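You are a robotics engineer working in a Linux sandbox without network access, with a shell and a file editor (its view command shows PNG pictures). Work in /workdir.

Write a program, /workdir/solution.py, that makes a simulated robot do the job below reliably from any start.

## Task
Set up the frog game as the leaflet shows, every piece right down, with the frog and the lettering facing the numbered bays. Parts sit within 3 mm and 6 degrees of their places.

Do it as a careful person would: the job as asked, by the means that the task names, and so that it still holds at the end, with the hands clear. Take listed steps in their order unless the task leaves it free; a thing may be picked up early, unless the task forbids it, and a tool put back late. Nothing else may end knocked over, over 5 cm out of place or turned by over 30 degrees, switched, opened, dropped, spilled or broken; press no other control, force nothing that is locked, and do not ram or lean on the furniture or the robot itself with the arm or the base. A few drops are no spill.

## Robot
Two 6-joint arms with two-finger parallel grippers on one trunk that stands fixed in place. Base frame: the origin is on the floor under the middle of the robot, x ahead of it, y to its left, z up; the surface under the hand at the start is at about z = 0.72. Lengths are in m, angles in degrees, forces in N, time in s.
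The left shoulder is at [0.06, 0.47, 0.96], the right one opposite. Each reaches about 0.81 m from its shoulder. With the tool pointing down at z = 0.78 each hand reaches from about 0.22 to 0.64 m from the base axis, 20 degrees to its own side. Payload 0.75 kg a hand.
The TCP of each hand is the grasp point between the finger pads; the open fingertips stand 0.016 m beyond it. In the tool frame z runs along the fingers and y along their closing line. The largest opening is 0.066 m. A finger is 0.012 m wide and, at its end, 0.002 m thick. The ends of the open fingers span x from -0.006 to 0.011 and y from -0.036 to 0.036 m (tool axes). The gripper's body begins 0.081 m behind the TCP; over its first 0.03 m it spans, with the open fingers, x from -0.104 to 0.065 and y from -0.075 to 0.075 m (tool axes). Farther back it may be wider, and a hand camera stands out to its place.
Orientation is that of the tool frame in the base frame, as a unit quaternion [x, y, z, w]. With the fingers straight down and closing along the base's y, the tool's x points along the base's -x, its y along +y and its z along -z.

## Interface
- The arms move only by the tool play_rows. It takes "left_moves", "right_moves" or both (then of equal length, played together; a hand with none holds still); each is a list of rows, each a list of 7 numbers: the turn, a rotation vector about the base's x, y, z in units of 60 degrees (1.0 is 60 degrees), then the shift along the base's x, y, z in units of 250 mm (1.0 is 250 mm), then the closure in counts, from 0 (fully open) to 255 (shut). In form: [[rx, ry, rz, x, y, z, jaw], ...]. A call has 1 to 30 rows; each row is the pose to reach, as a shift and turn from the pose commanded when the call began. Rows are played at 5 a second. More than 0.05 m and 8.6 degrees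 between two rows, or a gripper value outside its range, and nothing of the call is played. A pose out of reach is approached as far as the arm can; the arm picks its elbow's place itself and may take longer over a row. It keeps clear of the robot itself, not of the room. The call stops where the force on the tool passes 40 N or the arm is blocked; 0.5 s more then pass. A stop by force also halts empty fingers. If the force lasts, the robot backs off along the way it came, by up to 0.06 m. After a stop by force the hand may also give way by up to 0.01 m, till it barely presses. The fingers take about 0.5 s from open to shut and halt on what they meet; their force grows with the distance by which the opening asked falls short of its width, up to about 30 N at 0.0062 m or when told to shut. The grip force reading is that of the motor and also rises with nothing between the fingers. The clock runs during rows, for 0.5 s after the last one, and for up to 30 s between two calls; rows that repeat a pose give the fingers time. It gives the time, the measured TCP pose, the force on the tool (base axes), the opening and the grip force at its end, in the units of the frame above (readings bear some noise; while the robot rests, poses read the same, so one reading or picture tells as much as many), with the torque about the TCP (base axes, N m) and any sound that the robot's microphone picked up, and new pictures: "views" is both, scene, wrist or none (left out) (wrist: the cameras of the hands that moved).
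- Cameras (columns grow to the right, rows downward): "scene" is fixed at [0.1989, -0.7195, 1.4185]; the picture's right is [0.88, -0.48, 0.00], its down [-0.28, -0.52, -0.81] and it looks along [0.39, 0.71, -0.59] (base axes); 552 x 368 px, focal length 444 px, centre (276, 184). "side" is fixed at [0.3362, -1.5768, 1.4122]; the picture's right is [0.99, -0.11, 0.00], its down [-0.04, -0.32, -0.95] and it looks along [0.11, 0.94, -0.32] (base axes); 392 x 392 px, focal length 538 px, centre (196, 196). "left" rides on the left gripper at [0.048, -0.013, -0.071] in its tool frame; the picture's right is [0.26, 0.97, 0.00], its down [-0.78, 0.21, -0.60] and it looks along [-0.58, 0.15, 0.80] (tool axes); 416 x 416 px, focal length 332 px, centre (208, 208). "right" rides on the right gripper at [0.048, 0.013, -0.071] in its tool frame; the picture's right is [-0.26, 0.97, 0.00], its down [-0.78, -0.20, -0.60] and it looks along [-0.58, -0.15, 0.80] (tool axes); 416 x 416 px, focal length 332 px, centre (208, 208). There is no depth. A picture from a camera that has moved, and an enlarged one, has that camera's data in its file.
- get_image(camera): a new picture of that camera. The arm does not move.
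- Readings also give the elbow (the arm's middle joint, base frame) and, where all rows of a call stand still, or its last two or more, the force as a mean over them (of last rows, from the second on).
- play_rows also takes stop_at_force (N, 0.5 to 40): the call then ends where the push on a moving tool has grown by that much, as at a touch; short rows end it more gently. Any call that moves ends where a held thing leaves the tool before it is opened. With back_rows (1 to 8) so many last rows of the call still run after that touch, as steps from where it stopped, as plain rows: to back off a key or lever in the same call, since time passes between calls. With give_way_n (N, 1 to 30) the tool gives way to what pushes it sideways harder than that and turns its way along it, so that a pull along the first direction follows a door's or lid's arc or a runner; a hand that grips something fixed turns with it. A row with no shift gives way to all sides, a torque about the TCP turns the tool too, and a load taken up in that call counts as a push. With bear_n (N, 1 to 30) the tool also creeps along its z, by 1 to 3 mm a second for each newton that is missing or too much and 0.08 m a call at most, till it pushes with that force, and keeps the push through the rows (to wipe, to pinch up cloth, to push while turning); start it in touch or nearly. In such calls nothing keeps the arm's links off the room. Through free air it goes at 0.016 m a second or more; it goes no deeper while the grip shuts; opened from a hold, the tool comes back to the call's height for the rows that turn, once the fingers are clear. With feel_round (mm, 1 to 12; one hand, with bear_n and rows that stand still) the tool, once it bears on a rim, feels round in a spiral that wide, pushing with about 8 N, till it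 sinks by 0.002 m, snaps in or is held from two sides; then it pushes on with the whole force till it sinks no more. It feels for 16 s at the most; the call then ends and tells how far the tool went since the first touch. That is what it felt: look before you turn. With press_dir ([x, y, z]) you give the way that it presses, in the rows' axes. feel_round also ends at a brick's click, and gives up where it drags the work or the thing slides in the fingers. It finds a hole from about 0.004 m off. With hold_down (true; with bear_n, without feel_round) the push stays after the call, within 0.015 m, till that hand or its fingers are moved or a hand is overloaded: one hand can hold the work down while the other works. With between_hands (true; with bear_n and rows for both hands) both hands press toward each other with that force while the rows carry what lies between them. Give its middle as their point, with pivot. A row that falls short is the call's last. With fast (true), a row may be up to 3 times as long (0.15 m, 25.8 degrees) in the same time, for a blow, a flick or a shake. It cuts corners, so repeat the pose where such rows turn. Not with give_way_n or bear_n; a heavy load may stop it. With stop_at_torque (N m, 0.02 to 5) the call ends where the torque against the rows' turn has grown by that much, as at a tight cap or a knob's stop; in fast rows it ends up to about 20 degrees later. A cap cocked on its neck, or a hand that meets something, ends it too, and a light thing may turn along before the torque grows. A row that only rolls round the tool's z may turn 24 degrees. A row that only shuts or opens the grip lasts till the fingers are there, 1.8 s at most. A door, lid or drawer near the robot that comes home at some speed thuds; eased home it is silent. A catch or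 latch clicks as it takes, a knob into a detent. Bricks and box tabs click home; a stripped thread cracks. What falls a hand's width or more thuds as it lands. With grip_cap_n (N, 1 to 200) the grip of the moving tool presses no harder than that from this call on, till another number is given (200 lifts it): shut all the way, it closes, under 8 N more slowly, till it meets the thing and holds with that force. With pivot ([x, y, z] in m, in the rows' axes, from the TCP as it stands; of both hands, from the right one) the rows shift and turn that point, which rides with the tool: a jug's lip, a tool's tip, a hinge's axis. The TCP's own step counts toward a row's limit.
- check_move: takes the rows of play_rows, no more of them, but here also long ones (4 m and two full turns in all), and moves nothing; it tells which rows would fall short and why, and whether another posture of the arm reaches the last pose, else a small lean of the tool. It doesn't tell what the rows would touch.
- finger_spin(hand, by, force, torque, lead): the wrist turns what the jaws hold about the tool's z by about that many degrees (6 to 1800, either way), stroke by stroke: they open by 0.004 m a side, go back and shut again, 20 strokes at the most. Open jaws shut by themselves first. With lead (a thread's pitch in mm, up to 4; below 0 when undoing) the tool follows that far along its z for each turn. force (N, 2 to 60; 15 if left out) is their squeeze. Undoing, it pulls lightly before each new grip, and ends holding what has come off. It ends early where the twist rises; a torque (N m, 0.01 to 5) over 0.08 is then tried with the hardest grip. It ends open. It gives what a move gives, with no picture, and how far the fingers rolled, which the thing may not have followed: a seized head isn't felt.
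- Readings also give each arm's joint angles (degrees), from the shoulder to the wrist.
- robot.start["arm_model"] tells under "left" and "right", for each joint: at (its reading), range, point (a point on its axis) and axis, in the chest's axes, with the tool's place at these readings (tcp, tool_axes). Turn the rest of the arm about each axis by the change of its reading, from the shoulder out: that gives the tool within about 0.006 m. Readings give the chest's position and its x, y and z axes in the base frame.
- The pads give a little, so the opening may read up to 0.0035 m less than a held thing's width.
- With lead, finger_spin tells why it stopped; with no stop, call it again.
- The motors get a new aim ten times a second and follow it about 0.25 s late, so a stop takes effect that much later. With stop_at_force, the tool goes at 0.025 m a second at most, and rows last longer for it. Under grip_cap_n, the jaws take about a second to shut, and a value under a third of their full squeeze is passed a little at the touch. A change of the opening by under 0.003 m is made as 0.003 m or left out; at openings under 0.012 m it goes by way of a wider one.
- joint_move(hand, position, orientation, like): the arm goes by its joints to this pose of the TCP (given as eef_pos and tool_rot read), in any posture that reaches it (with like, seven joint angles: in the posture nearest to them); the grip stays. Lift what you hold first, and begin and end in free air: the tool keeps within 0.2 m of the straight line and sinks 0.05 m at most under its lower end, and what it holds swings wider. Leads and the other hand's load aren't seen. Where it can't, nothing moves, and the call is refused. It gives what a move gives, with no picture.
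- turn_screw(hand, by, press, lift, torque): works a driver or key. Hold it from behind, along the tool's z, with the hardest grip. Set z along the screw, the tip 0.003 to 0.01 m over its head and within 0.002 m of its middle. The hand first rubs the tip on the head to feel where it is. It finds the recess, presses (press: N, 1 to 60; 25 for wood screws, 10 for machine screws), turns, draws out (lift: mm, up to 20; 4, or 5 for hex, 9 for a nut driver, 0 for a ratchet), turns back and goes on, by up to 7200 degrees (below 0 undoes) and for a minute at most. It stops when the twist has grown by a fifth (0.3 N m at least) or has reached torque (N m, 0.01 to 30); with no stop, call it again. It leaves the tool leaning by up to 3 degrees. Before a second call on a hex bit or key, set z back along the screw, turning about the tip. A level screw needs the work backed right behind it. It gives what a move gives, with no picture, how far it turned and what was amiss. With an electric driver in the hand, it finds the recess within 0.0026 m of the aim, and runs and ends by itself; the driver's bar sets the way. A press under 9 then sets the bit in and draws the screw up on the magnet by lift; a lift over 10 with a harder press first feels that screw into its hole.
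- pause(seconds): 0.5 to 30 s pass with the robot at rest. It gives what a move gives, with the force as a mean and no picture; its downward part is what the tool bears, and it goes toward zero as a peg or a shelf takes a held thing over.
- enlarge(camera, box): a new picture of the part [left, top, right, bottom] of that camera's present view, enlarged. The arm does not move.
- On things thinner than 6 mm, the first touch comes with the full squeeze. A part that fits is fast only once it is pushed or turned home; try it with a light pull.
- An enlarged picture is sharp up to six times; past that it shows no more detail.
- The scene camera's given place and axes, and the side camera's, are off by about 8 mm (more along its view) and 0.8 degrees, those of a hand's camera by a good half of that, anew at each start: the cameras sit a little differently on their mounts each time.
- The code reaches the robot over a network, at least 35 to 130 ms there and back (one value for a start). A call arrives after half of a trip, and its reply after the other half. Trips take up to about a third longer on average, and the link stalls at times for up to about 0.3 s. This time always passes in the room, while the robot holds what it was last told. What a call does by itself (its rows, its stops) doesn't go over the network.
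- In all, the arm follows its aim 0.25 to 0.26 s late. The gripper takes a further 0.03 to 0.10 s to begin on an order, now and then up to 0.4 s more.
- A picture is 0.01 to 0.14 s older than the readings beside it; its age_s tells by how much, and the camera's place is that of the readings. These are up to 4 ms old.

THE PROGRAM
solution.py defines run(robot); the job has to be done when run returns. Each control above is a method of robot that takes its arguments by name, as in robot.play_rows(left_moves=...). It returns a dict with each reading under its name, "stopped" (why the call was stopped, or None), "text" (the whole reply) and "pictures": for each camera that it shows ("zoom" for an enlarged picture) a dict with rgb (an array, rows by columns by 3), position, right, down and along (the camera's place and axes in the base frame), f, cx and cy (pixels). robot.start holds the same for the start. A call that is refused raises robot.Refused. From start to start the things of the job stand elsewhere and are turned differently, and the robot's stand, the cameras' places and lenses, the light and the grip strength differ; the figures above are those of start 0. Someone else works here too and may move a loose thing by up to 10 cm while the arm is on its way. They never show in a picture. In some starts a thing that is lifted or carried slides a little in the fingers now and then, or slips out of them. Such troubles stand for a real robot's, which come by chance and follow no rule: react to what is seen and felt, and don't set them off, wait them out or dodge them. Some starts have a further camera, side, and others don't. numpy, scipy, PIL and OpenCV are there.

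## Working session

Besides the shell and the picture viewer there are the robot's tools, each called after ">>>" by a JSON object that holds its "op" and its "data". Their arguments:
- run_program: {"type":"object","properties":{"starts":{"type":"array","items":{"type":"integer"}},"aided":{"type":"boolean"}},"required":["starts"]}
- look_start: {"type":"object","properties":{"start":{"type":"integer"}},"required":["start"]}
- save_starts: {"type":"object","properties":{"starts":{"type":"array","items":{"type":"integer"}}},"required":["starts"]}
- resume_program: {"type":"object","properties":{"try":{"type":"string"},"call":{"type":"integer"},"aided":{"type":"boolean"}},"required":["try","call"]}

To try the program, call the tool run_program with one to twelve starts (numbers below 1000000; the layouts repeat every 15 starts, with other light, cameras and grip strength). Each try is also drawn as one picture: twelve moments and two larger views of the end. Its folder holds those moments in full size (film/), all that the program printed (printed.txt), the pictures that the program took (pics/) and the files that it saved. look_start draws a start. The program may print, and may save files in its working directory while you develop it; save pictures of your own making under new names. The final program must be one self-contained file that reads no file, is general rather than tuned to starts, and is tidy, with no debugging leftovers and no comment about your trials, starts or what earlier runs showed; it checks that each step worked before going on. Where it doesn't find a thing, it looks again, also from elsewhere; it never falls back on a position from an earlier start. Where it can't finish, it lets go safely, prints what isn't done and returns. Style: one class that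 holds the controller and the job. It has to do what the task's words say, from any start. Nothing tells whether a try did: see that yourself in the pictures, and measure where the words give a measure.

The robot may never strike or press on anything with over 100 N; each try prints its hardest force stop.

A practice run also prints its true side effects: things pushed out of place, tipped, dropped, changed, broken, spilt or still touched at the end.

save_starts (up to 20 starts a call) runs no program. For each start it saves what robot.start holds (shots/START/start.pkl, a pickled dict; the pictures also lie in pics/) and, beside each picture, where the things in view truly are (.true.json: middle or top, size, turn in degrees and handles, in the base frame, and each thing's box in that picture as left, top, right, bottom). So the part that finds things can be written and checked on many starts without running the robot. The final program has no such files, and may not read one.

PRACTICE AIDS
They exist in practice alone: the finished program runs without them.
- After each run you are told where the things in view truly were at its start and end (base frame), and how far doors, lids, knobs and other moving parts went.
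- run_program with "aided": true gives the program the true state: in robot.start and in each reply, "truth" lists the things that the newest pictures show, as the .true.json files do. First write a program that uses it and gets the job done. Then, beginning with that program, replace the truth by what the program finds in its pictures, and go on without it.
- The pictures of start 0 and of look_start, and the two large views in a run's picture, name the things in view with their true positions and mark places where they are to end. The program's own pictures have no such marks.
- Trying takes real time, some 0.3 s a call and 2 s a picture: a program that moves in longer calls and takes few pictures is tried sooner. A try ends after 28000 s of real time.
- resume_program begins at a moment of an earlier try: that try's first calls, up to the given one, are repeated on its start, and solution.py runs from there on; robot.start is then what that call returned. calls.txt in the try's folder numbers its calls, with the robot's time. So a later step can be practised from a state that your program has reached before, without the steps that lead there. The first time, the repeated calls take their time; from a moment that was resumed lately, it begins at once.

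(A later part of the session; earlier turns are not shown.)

```bash
cd /workdir && cat dev/src/45_look.py dev/src/50_plan.py
```

```text
    def members(self, name):
        """A thing and its riders, with their poses in it."""
        return [(member, inv(self.pose(name)) @ self.pose(member)) for member in self.family(name)]

    def slack(self, name):
        """How a thing may have moved unnoticed: on the table, in the fingers or in its seat."""
        parent = self.frames[name].parent
        if parent is None:
            axes, cov = np.eye(4), spread((0, 0, 5), (12, 12, 0))
        elif parent in self.arms:
            axes, cov = self.pose(parent), spread((2, 7, 2), (4, 0.3, 4))
        else:
            axes, cov = self.pose(parent), spread(3, (2, 2, 4))
        if parent is None or parent in self.things:
            axes[:3, 3] = self.pose(name)[:3, 3]
        into = adjoint(inv(self.pose(name)) @ axes)
        return into @ cov @ into.T

    def observe(self, view, hand, name):
        """Corrects the filter by one thing in one picture.

        Tells whether it is there, or None if the picture leaves that open."""
        camera, pose, members = self.pose(hand + ' camera'), self.pose(name), self.members(name)
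        bare = name == 'case' or len(members) == 1
        floor = spread(6 / SHAPES[kind(name)].half.max(), 0.15) if bare else spread(0.4, 0.6)
        matrix = self.relative(name, hand + ' camera')
        cov = matrix @ self.cov @ matrix.T + floor
        fit, moved = self.align(view, camera, pose, members, 2 * cov, bare), False
        if fit.count < 20:
            return None
        if fit.score < 0.75:
            wider = self.align(view, camera, pose, members, cov + self.slack(name), bare)
            if wider.score > max(fit.score + 0.18, 0.65) and wider.matched > fit.matched + 8:
                fit, moved = wider, True
        if fit.score < 0.55:
            return False if fit.score < 0.42 else None
        soften = np.linalg.inv(3 * np.eye(6) + fit.information @ floor)
        information, pull = soften @ fit.information, soften @ fit.pull
        surprise = np.linalg.solve(np.eye(6) + information @ cov, pull)
        if moved or surprise @ cov @ surprise > 25:
            self.loosen(name, self.slack(name))
        self.correct(matrix, information, pull)
        return True

    def discover(self, view, hand, name):
        """Seeks a thing anywhere in this picture."""
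        camera = self.pose(hand + ' camera')
        members = self.members(name) if name in self.known else [(name, np.eye(4))] + [
            (part, local) for part, (holder, local) in PACKED.items() if holder == name]
        best, found = 0.62, None
        for parent, pose, sway in self.guesses(view, camera, members):
            # The guess is fitted as if the camera were right about everything but its tilt and height.
            level = shift(*pose[:3, 3])
            matrix = adjoint(inv(level)) @ self.sensitivity(hand + ' camera')
            matrix[2:5] = 0
            into = adjoint(inv(pose) @ level)
            fit = self.align(view, camera, pose, members, into @ (sway + matrix @ self.cov @ matrix.T) @ into.T)
            merit = fit.score * min(1, fit.share / 0.6, fit.count / 30)
            if merit > best:
                moved = level @ exp(into.T @ fit.twist * [0, 0, 1, 1, 1, 0]) @ inv(level) @ pose
                best, found = merit, (parent, inv(self.pose(parent)) @ moved, into @ (sway + spread(0, (20, 20, 0))) @ into.T)
        if found is None:
            return False
        self.assume(name, *found)
        for part, local in members[1:]:
            self.assume(part, name, local, SEATED[kind(part)])
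        self.observe(view, hand, name)
        return True

    def guesses(self, view, camera, members):
        """What a thing may rest on, its pose there and how uncertain that is, in the base's axes."""
        name = members[0][0]
        last, supports, poses = self.pose(name)[:3, 3], [None], STANCES[kind(name)]
        if last.any() and name in SEATS:
            supports += [base for base in BASES if self.overhang(last, base) < 30]
            for part, base, seat in SOCKETS:
                if kind(part) == kind(name) and norm(apply(self.pose(base), seat[:3, 3]) - last) < 70:
                    yield base, shift(z=3) @ self.pose(base) @ seat, spread(3, (1.5, 1.5, 4))
        for base, stance in product(supports, poses if last.any() else poses[:1]):
            proper = stance[2, 2] > 0.99
            sway = spread((0.05, 0.05, 5), (8, 8, 5 if name == 'frog' else 0.2)) if proper else spread((3, 3, 5), (8, 8, 1))
            height = self.pose(base)[2, 3] if base else TABLE
            for pose in self.likely_poses(view, camera, members, shift(z=height) @ stance)[:5 if proper else 3]:
                yield base, pose, sway

    def overhang(self, point, base):
        """How far a point lies outside a base, seen from above."""
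        return box_distance(apply(inv(self.pose(base)), point)[:2], SHAPES[base].half[:2])

    def likely_poses(self, view, camera, members, stance):
        """Slides and turns an outline over a plan of the picture; gives its best poses."""
        form = SHAPES[kind(members[0][0])]
        height, cell, rim_cells = apply(stance, form.centre)[2], 4, int(form.half.max() / 4) + 5
        height = stance[2, 3] if form.holes else height
        grid = np.mgrid[-200:1300:cell, -1000:1000:cell, :1][..., 0].transpose(1, 2, 0) + [0, 0, height]
        pixels = project(view, apply(inv(camera), grid))
        shown = ((pixels > 0) & (pixels < view.size)).all(2)
        plans = {paint: np.where(shown, cv2.GaussianBlur(sample(image, pixels), (0, 0), 1), np.nan)
                 for paint, image in view.paints.items()}
        plan = np.nan_to_num([plans[SHAPES[kind(name)].paint] for name, _ in members]).max(0)
        plan[plan > 0.1] *= cast(self.scene([name for name, _ in members]), camera[:3, 3], grid[plan > 0.1])[1] == ''
        radius = form.half[:2].mean() / cell
        patch = cv2.GaussianBlur(plan, (0, 0), 0.6 * radius) - cv2.GaussianBlur(plan, (0, 0), 1.5 * radius)
        patch *= (np.abs(grid[..., :2] - [540, 0]) < [380, 620]).all(2)
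        size, trials = 2 * rim_cells + 1, []
        for _ in range(4):
            peak = np.array(np.unravel_index(patch.argmax(), patch.shape))
            if patch.max() < 0.04:
                break
            cv2.circle(patch, peak[::-1].tolist(), rim_cells, 0, -1)
            for coarse in range(0, 360, 30):
                spot = upright(*grid[tuple(peak)][:2], 0, coarse)
                outline = self.outline(view, camera, spot @ stance, members, [], 140)
                best = []
                for fine in range(-12, 13, 6) if len(outline.points) > 20 else ():
                    pose, corners = spot @ turn('z', fine) @ stance, []
                    for aside in (-4, 6):
                        rays = apply(pose, outline.points + aside * outline.normals) - camera[:3, 3]
                        flat = camera[:3, 3] + rays * (height - camera[2, 3]) / rays[:, 2:]
                        corners.append(np.clip(np.round((flat - grid[0, 0])[:, :2] / cell) - rim_cells,
                                               0, np.array(patch.shape) - size).astype(int))
                    steps = np.array([plans[paint][a:a + size, b:b + size] - plans[paint][c:c + size, d:d + size]
                                      for paint, (a, b), (c, d) in zip(outline.paints, *corners)])
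                    merit = np.nan_to_num(steps.clip(-0.1, 0.3)).mean(0) * min(1, outline.share / 0.7)
                    offset = np.array(np.unravel_index(merit.argmax(), merit.shape)) - rim_cells
                    best.append((merit.max(), shift(*offset * cell) @ pose))
                trials += sorted(best, key=lambda trial: -trial[0])[:1]
        return [pose for _, pose in sorted(trials, key=lambda trial: -trial[0])]

    def picture(self, hand, points=None):
        """A picture from a hand's camera, enlarged to just hold the points."""
        lens = self.arms[hand].lens
        if points is not None:
            pixels = project(lens, apply(inv(self.pose(hand + ' camera')), points))
            low, high = np.clip([pixels.min(0), pixels.max(0)], 0, lens.size)
            half = np.maximum(((high - low) / lens.size).max() * 0.5 + 0.08, 0.17) * lens.size
            if half[0] < 0.42 * lens.size[0]:
                middle = np.clip((low + high) / 2, half, lens.size - half)
                corners = np.r_[middle - half, middle + half].tolist()
                return view_of(self.robot.enlarge(camera=hand, box=corners)['pictures']['zoom'])
        return view_of(self.robot.get_image(camera=hand)['pictures'][hand])

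    def face(self, hand, points, distance, elevation, earlier=(), ignore=(), paint=None):
        """Takes a hand to where its camera sees the points, unlike in the earlier postures.

        It avoids a background that looks like their paint."""
        target, mount = points.mean(0), self.frames[hand + ' camera'].local
        options = []
        for _ in range(2500):
            azimuth, roll = self.random.uniform(-180, 180, 2)
            camera = (upright(*target, azimuth) @ turn('y', 90 + self.random.uniform(*elevation))
                      @ turn('z', roll) @ shift(z=-self.random.uniform(*distance)) @ turn('x', -12))
            joints = self.joints_for(hand, camera @ inv(mount))
            if joints is not None and joints[2] > 46:
                options.append((joints, camera[:3, 3]))
                if len(options) == 90:
                    break
        if not options:
            return False
        postures, eyes = map(np.array, zip(*options))
        starts, ends = np.repeat(eyes, len(points), 0), np.tile(points, (len(eyes), 1))
        depth, _, behind = cast(self.scene([hand, *ignore]), starts, ends)
        plain = (depth > norm(ends - starts, axis=1) - 4) & ~np.isin(behind, ALIKE.get(paint, ()))
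        merit = 6 * plain.reshape(len(eyes), -1).mean(1)
        merit -= np.abs(postures - self.joints(hand)) @ PACE / 90
        if len(earlier):
            before = unit(np.array([(self.tool_at(hand, joints) @ mount)[:3, 3] for joints in earlier]) - target)
            apart = np.degrees(np.arccos(np.clip(unit(eyes - target) @ before.T, -1, 1)))
            merit += 2 * ramp(apart.min(1), 0, 60)
            merit += ramp(norm(postures[:, None] - earlier, axis=2).min(1), 0, 100) * (len(earlier) > 1) * 2
        obstacles = self.obstacles([hand])
        lowest = TABLE + (110 if self.known == set(self.things) else 170)

        def roomy(joints):
            skin = self.arm_points(hand, joints)
            return skin[:, 2].min() > lowest and self.clearance(skin, obstacles) > 35

        for joints in islice(filter(roomy, postures[np.argsort(-merit)]), 12):
            if self.route(hand, joints, 30):
                self.travel(hand, joints, False)
                return True
        return False

    def landmarks(self, name, pose=None):
        """A few points spread over a thing; of the case, over its deck."""
        if name == 'case':
            points = np.array([(*hole[:2], 0) for hole in SHAPES[name].holes])
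        else:
            points = np.vstack([apply(local, SHAPES[kind(member)].skin) for member, local in self.members(name)])
            points = points[self.random.permutation(len(points))[:30]]
        return apply(self.pose(name) if pose is None else pose, points)

    def seek(self, names, hand=None):
        """Looks the table over, part by part, till these free-standing things are found."""
        missing = list(names)
        spots = [np.array(spot) for spot in SURVEY]
        last = self.pose(names[0])[:2, 3]
        if last.any():
            spots = [last, last] + sorted(spots, key=lambda spot: norm(spot - last))
        for spot in spots * 2:
            viewer = hand or ('left' if spot[1] > 0 else 'right')
            points = circle(12) * 130 + [*spot, TABLE + 70]
            if self.face(viewer, points, (340, 480), (45, 85), ignore=self.things):
                view = self.picture(viewer)
                missing = [name for name in missing if not self.discover(view, viewer, name)]
            if not missing:
                return
        raise Setback('cannot find: ' + ', '.join(missing))

    def inspect(self, hand, name, views=2):
        """Looks at a free-standing thing from several sides, and seeks it if it is gone."""
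        earlier = []
        size = norm(SHAPES[kind(name)].half)
        for _ in range(views + 4):
            if not any(self.face(hand, self.landmarks(name), (160 + 0.6 * size, far + 0.6 * size), (low, 80),
                                 earlier, self.family(name)[name == 'case':])
                       for far, low in ((260, 35), (480, 20))):
                raise Setback(f'cannot get a view of the {name}')
            seen = self.observe(self.picture(hand, self.landmarks(name)), hand, name)
            earlier.append(self.joints(hand))
            views -= bool(seen)
            if views == 0:
                return
            if seen is False and not self.discover(self.picture(hand), hand, name):
                self.seek([name], hand)
        raise Setback(f'cannot make out the {name}')

    # --------------------------------------------------------------------- planning

    def obstacles(self, without):
        """Nested boxes round all but the named things; the robot gets a wider berth."""
        found = [(pose, np.array(half), [], 0) for name, pose, half in ROOM if name not in without]
        for name, pose, form in self.scene(without):
            inner = [(inv(pose @ solid.frame), solid.half) for solid in form.solids]
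            found.append((pose @ shift(*form.centre), form.half, inner, BERTH.get(name, 0)))
        return found

    @staticmethod
    def gaps(points, obstacles, enough):
        """How far each point is from the obstacles, up to a distance that is enough."""
        least = np.full(len(points), float(enough))
        low, high = points.min(0), points.max(0)
        for pose, half, inner, berth in obstacles:
            extent = np.abs(pose[:3, :3]) @ half + enough + berth
            if (pose[:3, 3] - extent > high).any() or (pose[:3, 3] + extent < low).any():
                continue
            near = np.flatnonzero((np.abs(apply(inv(pose), points)) < half + enough + berth).all(1))
            for back, size in (inner or [(inv(pose), half)]) if len(near) else ():
                least[near] = np.minimum(least[near], box_distance(apply(back, points[near]), size) - berth)
        return least

    def clearance(self, points, obstacles, enough=40):
        return self.gaps(points, obstacles, enough).min()

    def arm_points(self, hand, joints, gap=None):
        parts = self.arm_parts(hand, joints, self.arms[hand].gap if gap is None else gap)
        return np.vstack([apply(pose, form.skin) for _, pose, form in parts])

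    def strain(self, hand, tools):
        """How awkward the worst of these tool poses is for an arm; infinite out of reach."""
        worst, last = 0, None
        for tool in tools:
            joints = self.joints_for(hand, tool)
            if joints is None or last is not None and np.abs(joints - last).max() > 70:
                return np.inf
            room = np.minimum(joints - LOWEST, HIGHEST - joints) * [1, 1, 0.7, 1, 1, 1]
            worst, last = max(worst, 3 * (ramp(room, 14, 0) ** 2).sum()), joints
        return worst

    def grasp_cost(self, hand, grip, pose, obstacles):
        """The cost of taking or leaving a thing at this pose with this grasp."""
        tool = pose @ grip.tool
        tools = [tool, tool @ shift(z=-STANDOFF), shift(z=LIFT) @ tool]
        cost = self.strain(hand, tools) if tool[2, 2] < -0.1 else np.inf
        if cost == np.inf:
            return cost
        room = min(self.clearance(self.arm_points(hand, self.joints_for(hand, tool), grip.opening), obstacles, 14)
                   for tool in tools[:2])
        return cost + 4 * ramp(room, 14, 3) ** 2 + self.failures[hand, id(grip)] if room > 3 else np.inf

    def pick_options(self, name):
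        """Cost, hand and grasp of every way to take a part as it is, the best first."""
        holder = self.frames[name].parent
        if holder in self.arms:
            return [(0, holder, Record(**{**vars(self.arms[holder].grip), 'tool': inv(self.frames[name].local)}))]
        obstacles, pose = self.obstacles([name, *self.arms]), self.pose(name)
        options = [(grip.cost + self.grasp_cost(hand, grip, pose, obstacles), hand, grip)
                   for hand in self.arms for grip in GRASPS[kind(name)]]
        return sorted((option for option in options if option[0] < np.inf), key=lambda option: option[0])

    def best_transfer(self, name, options, base, seat):
        """The best of these grasps for seating a part, and the way round in which it goes."""
        obstacles = self.obstacles([name, *self.arms])
        best = Record(cost=np.inf)
        for cost, hand, grip in options:
            for twin in TWINS[kind(name)] if cost < best.cost and not grip.rough else ():
                pose = self.pose(base) @ seat @ twin
                total = cost + 4 * (pose @ grip.tool)[2, 1] ** 2
                if total < best.cost:
                    total += self.grasp_cost(hand, grip, pose, obstacles)
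                if total < best.cost and name == 'frog':
                    # With this load, a stretched arm's friction reads as a collision.
                    bend = self.joints_for(hand, pose @ grip.tool)[2]
                    total += 6 * ramp(bend, LADEN_BEND + 6, LADEN_BEND - 4) if bend > LADEN_BEND - 4 else np.inf
                if total < best.cost:
                    best = Record(cost=total, hand=hand, grip=grip, seat=seat @ twin)
        return best

    def best_stopover(self, name, options):
        """Where to stand a loose part on the table so that it can be taken better."""
        obstacles = self.obstacles([name, *self.arms])
        crowd = self.obstacles([name, 'table', *self.arms])
        onward = [self.best_transfer(name, [(grip.cost, hand, grip)], 'case', SEATS[name])
                  for hand in self.arms for grip in GRASPS[kind(name)] if grip.cost < 6]
        onward = sorted((way for way in onward if way.cost < np.inf), key=lambda way: way.cost)[:24]
        rests = [STANCES[name][0] @ twin for twin in TWINS[name] if np.abs(twin[2, :3]).max() > 0.99]
        best = Record(cost=np.inf)
        for _ in range(500):
            x, y, yaw = self.random.uniform((250, -480, -180), (680, 480, 180))
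            pose = upright(x, y, TABLE, yaw) @ rests[self.random.integers(len(rests))]
            room = self.clearance(apply(pose, SHAPES[name].skin), crowd, 70)
            if room < 25:
                continue
            later = 12 + min(norm(pose[:3, 3] - SHOULDER[hand]) for hand in self.arms) / 25
            for way in onward:
                if way.cost < later:
                    later = min(later, way.cost + self.grasp_cost(way.hand, way.grip, pose, obstacles))
            later += (70 - room) / 20
            for cost, hand, grip in options[:12]:
                if cost + later < best.cost:
                    total = cost + later + self.grasp_cost(hand, grip, pose, obstacles)
                    if total < best.cost:
                        best = Record(cost=total, later=later, hand=hand, grip=grip, pose=pose)
        return best

    def remoteness(self, base, parts):
        """A function that tells for poses of a base how hard these parts are to seat."""
        def stretch(hand, wrists):
            beyond = np.maximum(norm(wrists - SHOULDER[hand], axis=-1) - 550, 0) / 12
            return np.minimum(beyond ** 2, 8 + beyond)

        terms = []
        for name in parts:
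            pose, held = self.pose(name), self.frames[name].parent in self.arms
            options = self.pick_options(name)
            hand = options[0][1] if options else 'left' if pose[1, 3] > 0 else 'right'
            costs, wrists = [], []
            known = {id(grip): cost for cost, taker, grip in options if taker == hand}
            for grip in [options[0][2]] if held else GRASPS[kind(name)]:
                wrist = apply(grip.tool, [0, 0, -HAND])
                seats = np.array([apply(SEATS[name] @ twin, wrist) for twin in TWINS[kind(name)]])
                seats = seats[seats[:, 2] > (130 if name == 'wheel' else 0)]
                if grip.rough or not len(seats):
                    continue
                if base == 'case':
                    cost = known.get(id(grip), grip.cost + 12 + stretch(hand, apply(pose, wrist)))
                    costs += [min(cost, grip.cost + 3) if name in STANDING else cost] * len(seats)
                    wrists += list(seats)
                else:
                    guess = grip.cost + 4 + stretch(hand, apply(self.pose('case'), seats)).min()
                    costs.append(min(guess, self.best_transfer(name, [(grip.cost, hand, grip)], 'case', SEATS[name]).cost))
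                    wrists.append(apply(inv(self.pose(base)) @ pose, wrist))
            terms.append((1 if terms else 3, hand, np.array(costs), np.array(wrists)))

        def measure(poses):
            return sum(weight * (costs + stretch(hand, wrists @ poses[:, :3, :3].transpose(0, 2, 1)
                                                 + poses[:, None, :3, 3])).min(1)
                       for weight, hand, costs, wrists in terms)
        return measure

    def best_stroke(self, base, measure, ignore=()):
        """The straight pull or push that lowers a measure of a base's pose the most."""
        family, start = self.family(base), self.pose(base)
        now, strokes = measure(start[None])[0], []
        for member in [base] if base == 'case' else family:
            local = inv(start) @ self.pose(member)
            for handle, way in product(HANDLES.get(kind(member), ()), circle(24)):
                pad, poses = apply(local, handle.pad), [start]
                while len(poses) < (26 if handle.inward is None else 13):
                    if handle.inward is not None and poses[-1][:3, :3] @ handle.inward @ way < 0.94:
                        break
                    point = apply(poses[-1], pad)
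                    lever = (point - poses[-1][:3, 3]) * [1, 1, 0]
                    swing = np.cross(lever, 10 * way)[2] / (lever @ lever + (0.9 * norm(SHAPES[base].half[:2])) ** 2)
                    poses.append(upright(*point + 10 * way, np.degrees(swing)) @ shift(*-point) @ poses[-1])
                gains = now - measure(np.array(poses)) - 0.08 * np.arange(len(poses))
                gains[:3] = 0
                strokes.append((gains, poses, member, local, handle))
        crowd = self.obstacles([*family, *ignore, 'table', *self.arms])
        skin = np.vstack([apply(inv(start) @ self.pose(name), SHAPES[kind(name)].skin[::3]) for name in family])
        needed = min(15, self.clearance(apply(start, skin), crowd) - 4)
        best = Record(gain=0, worth=0)
        for gains, poses, member, local, handle in sorted(strokes, key=lambda stroke: -stroke[0].max()):
            if gains.max() <= max(best.worth, 1.5):
                break
            free = next((i for i, pose in enumerate(poses)
                         if self.clearance(apply(pose, skin), crowd, 15) < needed), len(poses))
            for hand, grip in product(self.arms, handle.grips):
                tools = [pose @ local @ grip.tool for pose in poses[:free]]
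                reached = next((i for i, tool in enumerate(tools) if self.strain(hand, [tools[0], tool]) == np.inf), free)
                if self.held(hand) or reached < 2 or gains[:reached].max() <= best.worth:
                    continue
                last = gains[:reached].argmax()
                cost = (grip.cost + self.grasp_cost(hand, grip, start @ local, self.obstacles([member, *self.arms]))
                        + self.grasp_cost(hand, grip, poses[last] @ local, crowd))
                worth = gains[last] / (1 + cost / 40)
                if worth > best.worth:
                    best = Record(gain=gains[last], worth=worth, base=base, member=member, hand=hand, grip=grip,
                                  move=poses[last] @ inv(start))
        return best
```

```bash
cd /workdir && cat dev/src/60_move.py dev/src/70_handle.py
```

```text
    # ----------------------------------------------------------------------- moving

    def lag(self, hand, joints, heading):
        """How far each joint's command has to lead it, going this way, against friction and weight."""
        stretch = max(norm(apply(links(hand, joints)[-1], [0, 0, -0.7 * HAND])[:2]) / 500, 0.45)
        rising = np.array([0.12, -0.1 - 0.25 * stretch, 0, 0.2, 0.1, 0.2])
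        falling = np.array([-0.12, 0.4 - 2.4 * stretch, -0.85, -0.2, -0.35, -0.2])
        sag = give(hand, joints, np.array([0, 0, self.weight(hand)]))
        learnt = self.arms[hand].learnt
        return sag + 0.6 * np.abs(sag) * heading + np.where(heading > 0, rising + learnt[1], falling + learnt[0])

    def play(self, hand, commands, **options):
        """Plays joint commands, one a row; tells whether all of them ran."""
        arm = self.arms[hand]
        path = [arm.command]
        for command in commands:
            count = int(strides(hand, [path[-1], command])[0] / 0.95) + 1
            path += list(np.linspace(path[-1], command, count + 1)[1:])
        for first in range(1, len(path), 30):
            before = links(hand, arm.command)[-1]
            tools = [links(hand, command)[-1] for command in path[first:first + 30]]
            rows = [np.r_[np.degrees(log(tool @ inv(before))[:3]) / 60,
                          (tool - before)[:3, 3] / 250, arm.jaw].tolist() for tool in tools]
            reply = self.take_readings(self.robot.play_rows(**{hand + '_moves': rows}, **options))
            arm.command = path[first + len(rows) - 1]
            if reply['stopped'] or any('out of reach' in key for key in reply):
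                arm.command, arm.in_step = arm.read, False
                return False
        return True

    def synchronise(self, hand):
        """Makes the robot's own idea of the commanded pose the same as ours."""
        arm = self.arms[hand]
        command = self.neutral(hand)
        tool = shift(*SHOULDER[hand]) @ links(hand, command)[-1]
        try:
            self.take_readings(self.robot.joint_move(
                hand=hand, position=(tool[:3, 3] / 1000).tolist(),
                orientation=Rotation.from_matrix(tool[:3, :3]).as_quat().tolist(),
                like=np.insert(command, 2, 0).tolist()))
        except self.robot.Refused:
            return
        arm.command, arm.in_step = command, True

    def commands(self, hand, path):
        """Commands that take the true joints along a path, despite offsets and friction."""
        arm = self.arms[hand]
        last, commands = self.joints(hand), []
        extra = arm.command - arm.read - self.lag(hand, last, arm.heading)
        for joints in path:
            moving = np.abs(joints - last) > 0.05
            arm.heading = np.where(moving, np.sign(joints - last), arm.heading)
            last, extra = np.where(moving, joints, last), extra * ~moving
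            commands.append(joints - arm.offsets + self.lag(hand, joints, arm.heading) + extra)
        return np.array(commands)

    def follow(self, hand, commands, rest=3):
        if not self.play(hand, [*commands, *[commands[-1]] * rest]):
            raise Setback(f'the {hand} arm was stopped')

    def reach(self, hand, tool):
        joints = self.joints_for(hand, tool, LEEWAY)
        if joints is None:
            raise Setback(f'the {hand} arm does not reach')
        return joints

    def line(self, hand, origin, tool, speed):
        """The joints, row by row, along a straight move of the tool."""
        twist = log(inv(origin) @ tool)
        count = int(max(norm(twist[3:]), 200 * norm(twist[:3])) * 5 / speed) + 2
        return np.array([self.reach(hand, origin @ exp(twist * share)) for share in eased(count)])

    def glide(self, hand, tool, speed=30.0):
        """A straight move through free air, which also teaches the joints' present lag."""
        arm, start = self.arms[hand], self.joints(hand)
        path = self.line(hand, self.pose(hand), tool, speed)
        self.follow(hand, self.commands(hand, path), 5)
        miss = np.clip(path[-1] - self.joints(hand), -0.6, 0.6) * (np.abs(path[-1] - start) > 0.25)
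        arm.learnt[(arm.heading > 0).astype(int), range(6)] += 0.35 * miss
        arm.learnt = np.clip(arm.learnt, -0.9, 0.9)

    def wrist_steps(self, hand, point):
        """Steps of the wrist that shift a point by a millimetre in x or y, or turn it a degree.

        Shoulder and elbow have too much friction for such small moves."""
        twists = joint_twists(hand, self.joints(hand), shift(*-point) @ self.pose(hand + ' base'))[:, 3:]
        effect = np.vstack([twists[3:5], np.degrees(twists[2]), 0.08 * np.eye(3)])
        return np.vstack([np.zeros((3, 3)), np.linalg.pinv(effect)[:, :3]])

    def settle(self, hand, tool):
        """Glides to a pose, and again if the joints stuck on the way."""
        for _ in range(3):
            self.glide(hand, tool, 20)
            if norm((tool - self.pose(hand))[:3, 3] * [1, 1, 0.7]) < 1.7:
                break

    def relax(self, hand):
        """Eases the command back to where the arm is, so that it no longer pushes."""
        arm = self.arms[hand]
        self.play(hand, np.linspace(arm.command, self.neutral(hand), 6)[1:])

    def neutral(self, hand):
        read = self.arms[hand].read
        return read + (self.lag(hand, read, 1) + self.lag(hand, read, -1)) / 2

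    def set_gap(self, hand, gap, rest=4):
        arm = self.arms[hand]
        arm.jaw = float(np.clip(255 * (1 - gap / OPEN), 0, 255))
        self.play(hand, [arm.command] * rest)

    def route(self, hand, goal, effort):
        """Corners of a joint path that keeps the arm and its load clear, or None."""
        load = self.family(hand)[1:]
        start = self.joints(hand)
        # An arm may begin inside a zone that is only kept clear as a precaution.
        obstacles = [obstacle for obstacle in self.obstacles([hand, *load])
                     if obstacle[2] or self.clearance(self.arm_points(hand, start), [obstacle]) > -10]
        carried = [apply(self.frames[name].local, SHAPES[kind(name)].skin) for name in load]

        def room(joints):
            points = [apply(self.tool_at(hand, joints), skin) for skin in carried]
            return self.gaps(np.vstack([self.arm_points(hand, joints), *points]), obstacles, 40)

        def clear(a, b):
            # Near its ends, the path may be as tight as they are.
            length, done = 45 * np.abs(b - a) @ PACE + 1e-6, 0
            while done < length:
                joints = a + (b - a) * done / length
                need = np.min([np.minimum(0.8 * gaps, gaps - 2) + 20 * ramp(np.abs(joints - end) @ PACE, 1, 6)
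                               for end, gaps in ends], axis=0)
                spare = (room(joints) - np.minimum(need, 20)).min()
                if spare < 0:
                    return False
                done += spare + 14
            return True

        def shortened(corners):
            skip = next((i for i in range(len(corners) - 1, 1, -1) if clear(corners[0], corners[i])), 1)
            return corners[:1] + shortened(corners[skip:]) if corners else []

        ends = [(start, room(start)), (goal, room(goal))]
        if clear(start, goal):
            return [start, goal]
        # Two trees of paths grow from the ends, first straight up and then at random.
        trees = [[start]], [[goal]]
        for attempt in range(effort):
            side, wild = attempt % 2, attempt >= 8
            branch = trees[side][self.random.integers(len(trees[side])) if wild else -1]
            step = HOIST + wild * self.random.normal(size=6) * self.random.uniform(1, 6) / PACE
            branch = branch + [np.clip(branch[-1] + step, LOWEST, HIGHEST)]
            if clear(branch[-1], branch[-2]):
                trees[side].append(branch)
                other = min(trees[1 - side], key=lambda path: np.abs(path[-1] - branch[-1] - HOIST) @ PACE)
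                if clear(branch[-1], other[-1]):
                    return shortened(other + branch[::-1] if side else branch + other[::-1])
        return None

    def sweep(self, hand, corners, pace):
        """Moves the joints from corner to corner, at this share of their full speed."""
        path, shares = [], np.linspace(0, 1, 21)
        for a, b in zip(corners, corners[1:]):
            rows = np.r_[0, strides(hand, np.linspace(a, b, 21)).cumsum()] / pace
            path += [a + (b - a) * np.interp(share * rows[-1], rows, shares) for share in eased(int(rows[-1]) + 4)]
        self.follow(hand, self.commands(hand, path))

    def travel(self, hand, goal, may_ask=True, gap=OPEN):
        """Goes to a posture round all that is known, sending the other arm away if need be."""
        if not self.arms[hand].in_step:
            self.synchronise(hand)
        if may_ask:
            self.make_way(hand, [goal])
        free = not self.held(hand)
        if free and gap < self.arms[hand].gap - 2:
            self.set_gap(hand, gap)
        corners = self.route(hand, goal, 30)
        if corners is None and may_ask:
            self.travel(OTHER[hand], REST, False)
        corners = corners or self.route(hand, goal, 1500)
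        if corners is None:
            raise Setback('there is no clear way')
        self.sweep(hand, corners, 0.8 if free else 0.6)
        if free and gap > self.arms[hand].gap + 2:
            self.set_gap(hand, gap)

    def make_way(self, hand, postures):
        """Sends the other arm to rest if it is near any of these postures."""
        other = self.obstacles([hand, 'stand', *self.things, *(name for name, _, _ in ROOM)])
        if any(self.clearance(self.arm_points(hand, joints), other) < 35 for joints in postures):
            self.travel(OTHER[hand], REST, False)

    # --------------------------------------------------------------------- handling

    def confirm(self, hand, name):
        """Looks at a thing and what it rides on, and breaks off if it has been moved."""
        before, root = self.pose(name), self.root(name)
        points = self.landmarks(name)
        view = self.picture(hand, np.vstack([points, points.mean(0) + circle(8) * 45]))
        seen = self.observe(view, hand, root)
        if seen and root != name:
            self.observe(view, hand, name)
        if seen is False or norm((self.pose(name) - before)[:3, 3]) > 8:
            raise Setback(f'the {name} is not where it was')

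    def close_in(self, hand, name, grip):
        """Brings the open fingers round a thing, watching that it stays, and shuts them."""
        def tool(back):
            return self.pose(name) @ grip.tool @ shift(z=-back)

        arm = self.arms[hand]
        self.failures[hand, id(grip)] += 1
        self.make_way(hand, self.line(hand, tool(STANDOFF), tool(0), 200))
        self.travel(hand, self.reach(hand, tool(STANDOFF)), gap=grip.opening)
        self.confirm(hand, name)
        arm.grip, arm.engaged = grip, True
        self.glide(hand, tool(STANDOFF - 20))
        self.confirm(hand, name)
        self.settle(hand, tool(0))
        if grip.width:
            self.set_gap(hand, 0, 5)
            if not max(grip.width - 4.5, 0.6) < arm.gap < grip.width + 3 + 6 * (grip.rough or name == 'case'):
                raise Setback(f'the fingers did not close on the {name} as they should')
        self.failures[hand, id(grip)] -= 1

    def let_go(self, hand):
        """Opens the fingers and draws them back the way they came."""
        arm = self.arms[hand]
        self.relax(hand)
        self.set_gap(hand, arm.grip.opening)
        arm.engaged = False
        ways = [self.pose(hand) @ shift(z=-STANDOFF * share) for share in (1, 0.8, 0.6, 0.4)]
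        self.glide(hand, next((tool for tool in ways if self.joints_for(hand, tool, LEEWAY) is not None), ways[-1]), 40)

    def take(self, hand, name, grip):
        """Grips a part and lifts it clear."""
        root = self.root(name)
        self.close_in(hand, name, grip)
        # The pads square the part up; along them it stays as it stood.
        askew = log(inv(self.pose(hand)) @ self.pose(name) @ grip.tool) * [0, 1, 0, 1, 0, 1]
        into = adjoint(grip.tool)
        cov = into @ spread(4 if grip.rough else 1.5, (1, 0.6, 1)) @ into.T
        self.loosen(root, spread((0, 0, 1), (2, 2, 0)))
        self.assume(name, hand, exp(askew) @ inv(grip.tool), cov)
        fold = LADEN_BEND + 2 - self.joints(hand)[2]
        if root == 'frog' and fold > 2:
            # Shoulder and elbow work in turn, or their friction would read as a collision.
            self.sweep(hand, [self.joints(hand), self.joints(hand) + HOIST * (0.9 + fold / 18) - [0, 0, 1, 0, 0, 0]], 0.15)
            self.arms[hand].engaged = False
            self.travel(hand, self.joints(hand) + [0, 1, fold, 0, -0.8 * fold, 0])
        else:
            self.glide(hand, shift(z=PEG + 3) @ self.pose(hand), 8)
            self.glide(hand, shift(z=LIFT - PEG) @ self.pose(hand))
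            self.arms[hand].engaged = False

    def surroundings(self, name, base):
        """Points on a part, and round it on the base below."""
        points = self.landmarks(name)
        below = np.vstack([points[:10], points.mean(0) + circle(10) * 55])
        below[:, 2] = self.pose(base)[2, 3] if base else TABLE
        return np.vstack([points, below])

    def watch(self, hand, name, base, earlier):
        """Has the other hand look, from a new side, at a part and the base under it."""
        viewer, points = OTHER[hand], self.surroundings(name, base)
        form = SHAPES[kind(name)]
        size = norm(form.half)
        if not any(self.face(viewer, points, (190 + size, far + size), (low, 60), earlier, [name], form.paint)
                   for far, low in ((320, 22), (560, 15))):
            return None
        earlier.append(self.joints(viewer))
        view = self.picture(viewer, points)
        if base and self.observe(view, viewer, base) is False:
            raise Setback(f'the {base} is not where it was')
        return self.observe(view, viewer, name)

    def work_in(self, hand, name, goal, entry):
        """Lowers a part into its seat, circling a little so that it finds its way in."""
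        point, against = goal[:3, 3], np.zeros(2)
        steps, tool = self.wrist_steps(hand, point), goal @ inv(self.frames[name].local)

        def height():
            return self.pose(name)[2, 3] - point[2]

        def press(top, bottom, radius, rows):
            drift = (self.pose(hand) - tool)[:2, 3]
            against[:] -= unit(drift) * np.clip(norm(drift) - 1, 0, 3)
            path = [self.reach(hand, shift(*against, top + (bottom - top) * share) @ tool) for share in eased(rows)]
            commands = self.commands(hand, path)
            commands[:, 3:] = (path + self.neutral(hand) - self.joints(hand))[:, 3:]
            phase = np.arange(rows) * 2 * np.pi / 7
            circling = np.c_[np.cos(phase), np.sin(phase), 0.4 * np.sin(phase * 0.62)] * radius
            circling *= ramp(np.minimum(np.arange(rows) + 1, np.arange(rows)[::-1]), 0, 4)[:, None]
            self.follow(hand, commands + circling @ steps.T, 2)

        aim = entry - 5
        press(height(), aim, 1.5, 24)
        for radius in (3, 4.5):
            if height() > entry - 3:
                press(aim, aim - 1, radius, 28)
                aim -= 1
        if height() > entry - 3:
            return
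        press(aim, -1.5, 1.5, 24)
        for depth in (1.5, 4.5):
            if height() > 0.8:
                press(-depth, -depth - 3, 2.5, 18)

    def glance(self, hand, name, base):
        """Looks at a part and the base under it with both cameras, from where they are.

        Tells whether they agree with its being there."""
        self.loosen(name, self.slack(name) / 100)
        seen = []
        for viewer in (OTHER[hand], hand):
            view = self.picture(viewer, self.surroundings(name, base))
            self.observe(view, viewer, base)
            seen.append(self.observe(view, viewer, name))
        return True in seen or False not in seen

    def doubt(self, name, other):
        """The standard deviation of a thing's place as seen from another, in its worst direction."""
        matrix = self.relative(name, other)[3:]
        return np.sqrt(np.linalg.eigvalsh(matrix @ self.cov @ matrix.T)[-1])

    def seat(self, hand, name, base, seat):
        """Carries the held part over its seat, lines it up by sight and puts it in."""
        def tool(lift):
            # A side board comes down a little way off the back board.
            away = shift(x=-0.5 * (lift - entry - 4) * (kind(name) == 'side'))
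            return shift(z=lift) @ self.pose(base) @ seat @ away @ inv(self.frames[name].local)

        entry, earlier, sighted = 12 if name == 'wheel' else PEG, [], False
        self.make_way(hand, self.line(hand, tool(LIFT), tool(0), 200))
        self.travel(hand, self.reach(hand, tool(LIFT)))
        self.arms[hand].engaged = True
        self.loosen(name, self.slack(name) / 50)
        for _ in range(7):
            seen = self.watch(hand, name, base, earlier)
            if seen is False:
                self.loosen(name, self.slack(name))
            if seen:
                self.glide(hand, tool(entry + (10 if sighted else 16)))
                if sighted and self.glance(hand, name, base) and self.doubt(name, base) < 1.1:
                    break
            sighted = sighted or seen
        else:
            raise Setback(f'cannot make out how the {name} sits in the fingers')
        self.settle(hand, tool(entry + 4))
        self.work_in(hand, name, self.pose(base) @ seat, entry)
        self.loosen(base, spread((0, 0, 0.2), (0.5, 0.5, 0)))
        seen = self.glance(hand, name, base)
        miss = (self.pose(name) - self.pose(base) @ seat)[:3, 3]
        if not seen or norm(miss[:2]) > 3.5 or miss[2] > entry / 3:
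            raise Setback(f'the {name} did not go in')
        self.assume(name, base, seat, SEATED[kind(name)] + spread(0.5, (0.3, 0.3, 1.5)))
        self.let_go(hand)
        if not self.glance(hand, name, base) or (self.frames[name].local - seat)[2, 3] > 2:
            raise Setback(f'the {name} is not right down')

    def stand(self, hand, name, pose):
        """Stands the held part on the table."""
        def tool(lift):
            return shift(z=lift) @ pose @ inv(self.frames[name].local)

        self.make_way(hand, self.line(hand, tool(LIFT), tool(0), 200))
        self.travel(hand, self.reach(hand, tool(LIFT)))
        self.arms[hand].engaged = True
        self.watch(hand, name, None, [])
        self.glide(hand, tool(8))
        self.follow(hand, self.commands(hand, self.line(hand, self.pose(hand), tool(-3), 5)))
        self.assume(name, None, pose, spread((0.05, 0.05, 4), (3, 3, 0.2)))
        self.let_go(hand)

    def slide(self, stroke):
        """Pulls or pushes a base along the table."""
        hand, base = stroke.hand, stroke.base
        self.travel(OTHER[hand], REST, False)
        self.close_in(hand, stroke.member, stroke.grip)
        start = self.pose(base)
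        self.homes.setdefault(base, start)
        if not stroke.grip.width:
            self.glide(hand, self.pose(hand) @ shift(z=PUSH_GAP - 6), 20)
        tool = self.pose(hand)
        way = (stroke.move @ tool - tool)[:3, 3]
        path = self.line(hand, tool, shift(*unit(way) * (2 if stroke.grip.width else 6)) @ stroke.move @ tool, 25)
        path = np.pad(path, ((4, 5), (0, 0)), 'edge')
        # The arm leans into the drag and lifts a little; else it would press the base down.
        drag = TABLE_FRICTION * self.weight(base) * (unit(way) + [0, 0, 0.3])
        leads = [give(hand, joints, drag * min(row / 8, 1)) for row, joints in enumerate(path)]
        self.play(hand, self.commands(hand, path) + leads)
        moved = self.pose(hand) @ inv(tool) @ start
        self.assume(base, None, upright(*moved[:2, 3], TABLE, yaw_of(moved)) @ STANCES[base][0],
                    spread((0.05, 0.05, 8), (15, 15, 0.2)))
        self.let_go(hand)
        if not self.observe(self.picture(hand), hand, base):
            self.inspect(self.viewer(base), base, 1)
        if (self.pose(base) @ inv(start) @ tool - tool)[:3, 3] @ way < 0.5 * way @ way:
            self.failures[hand, id(stroke.grip)] += 10
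```

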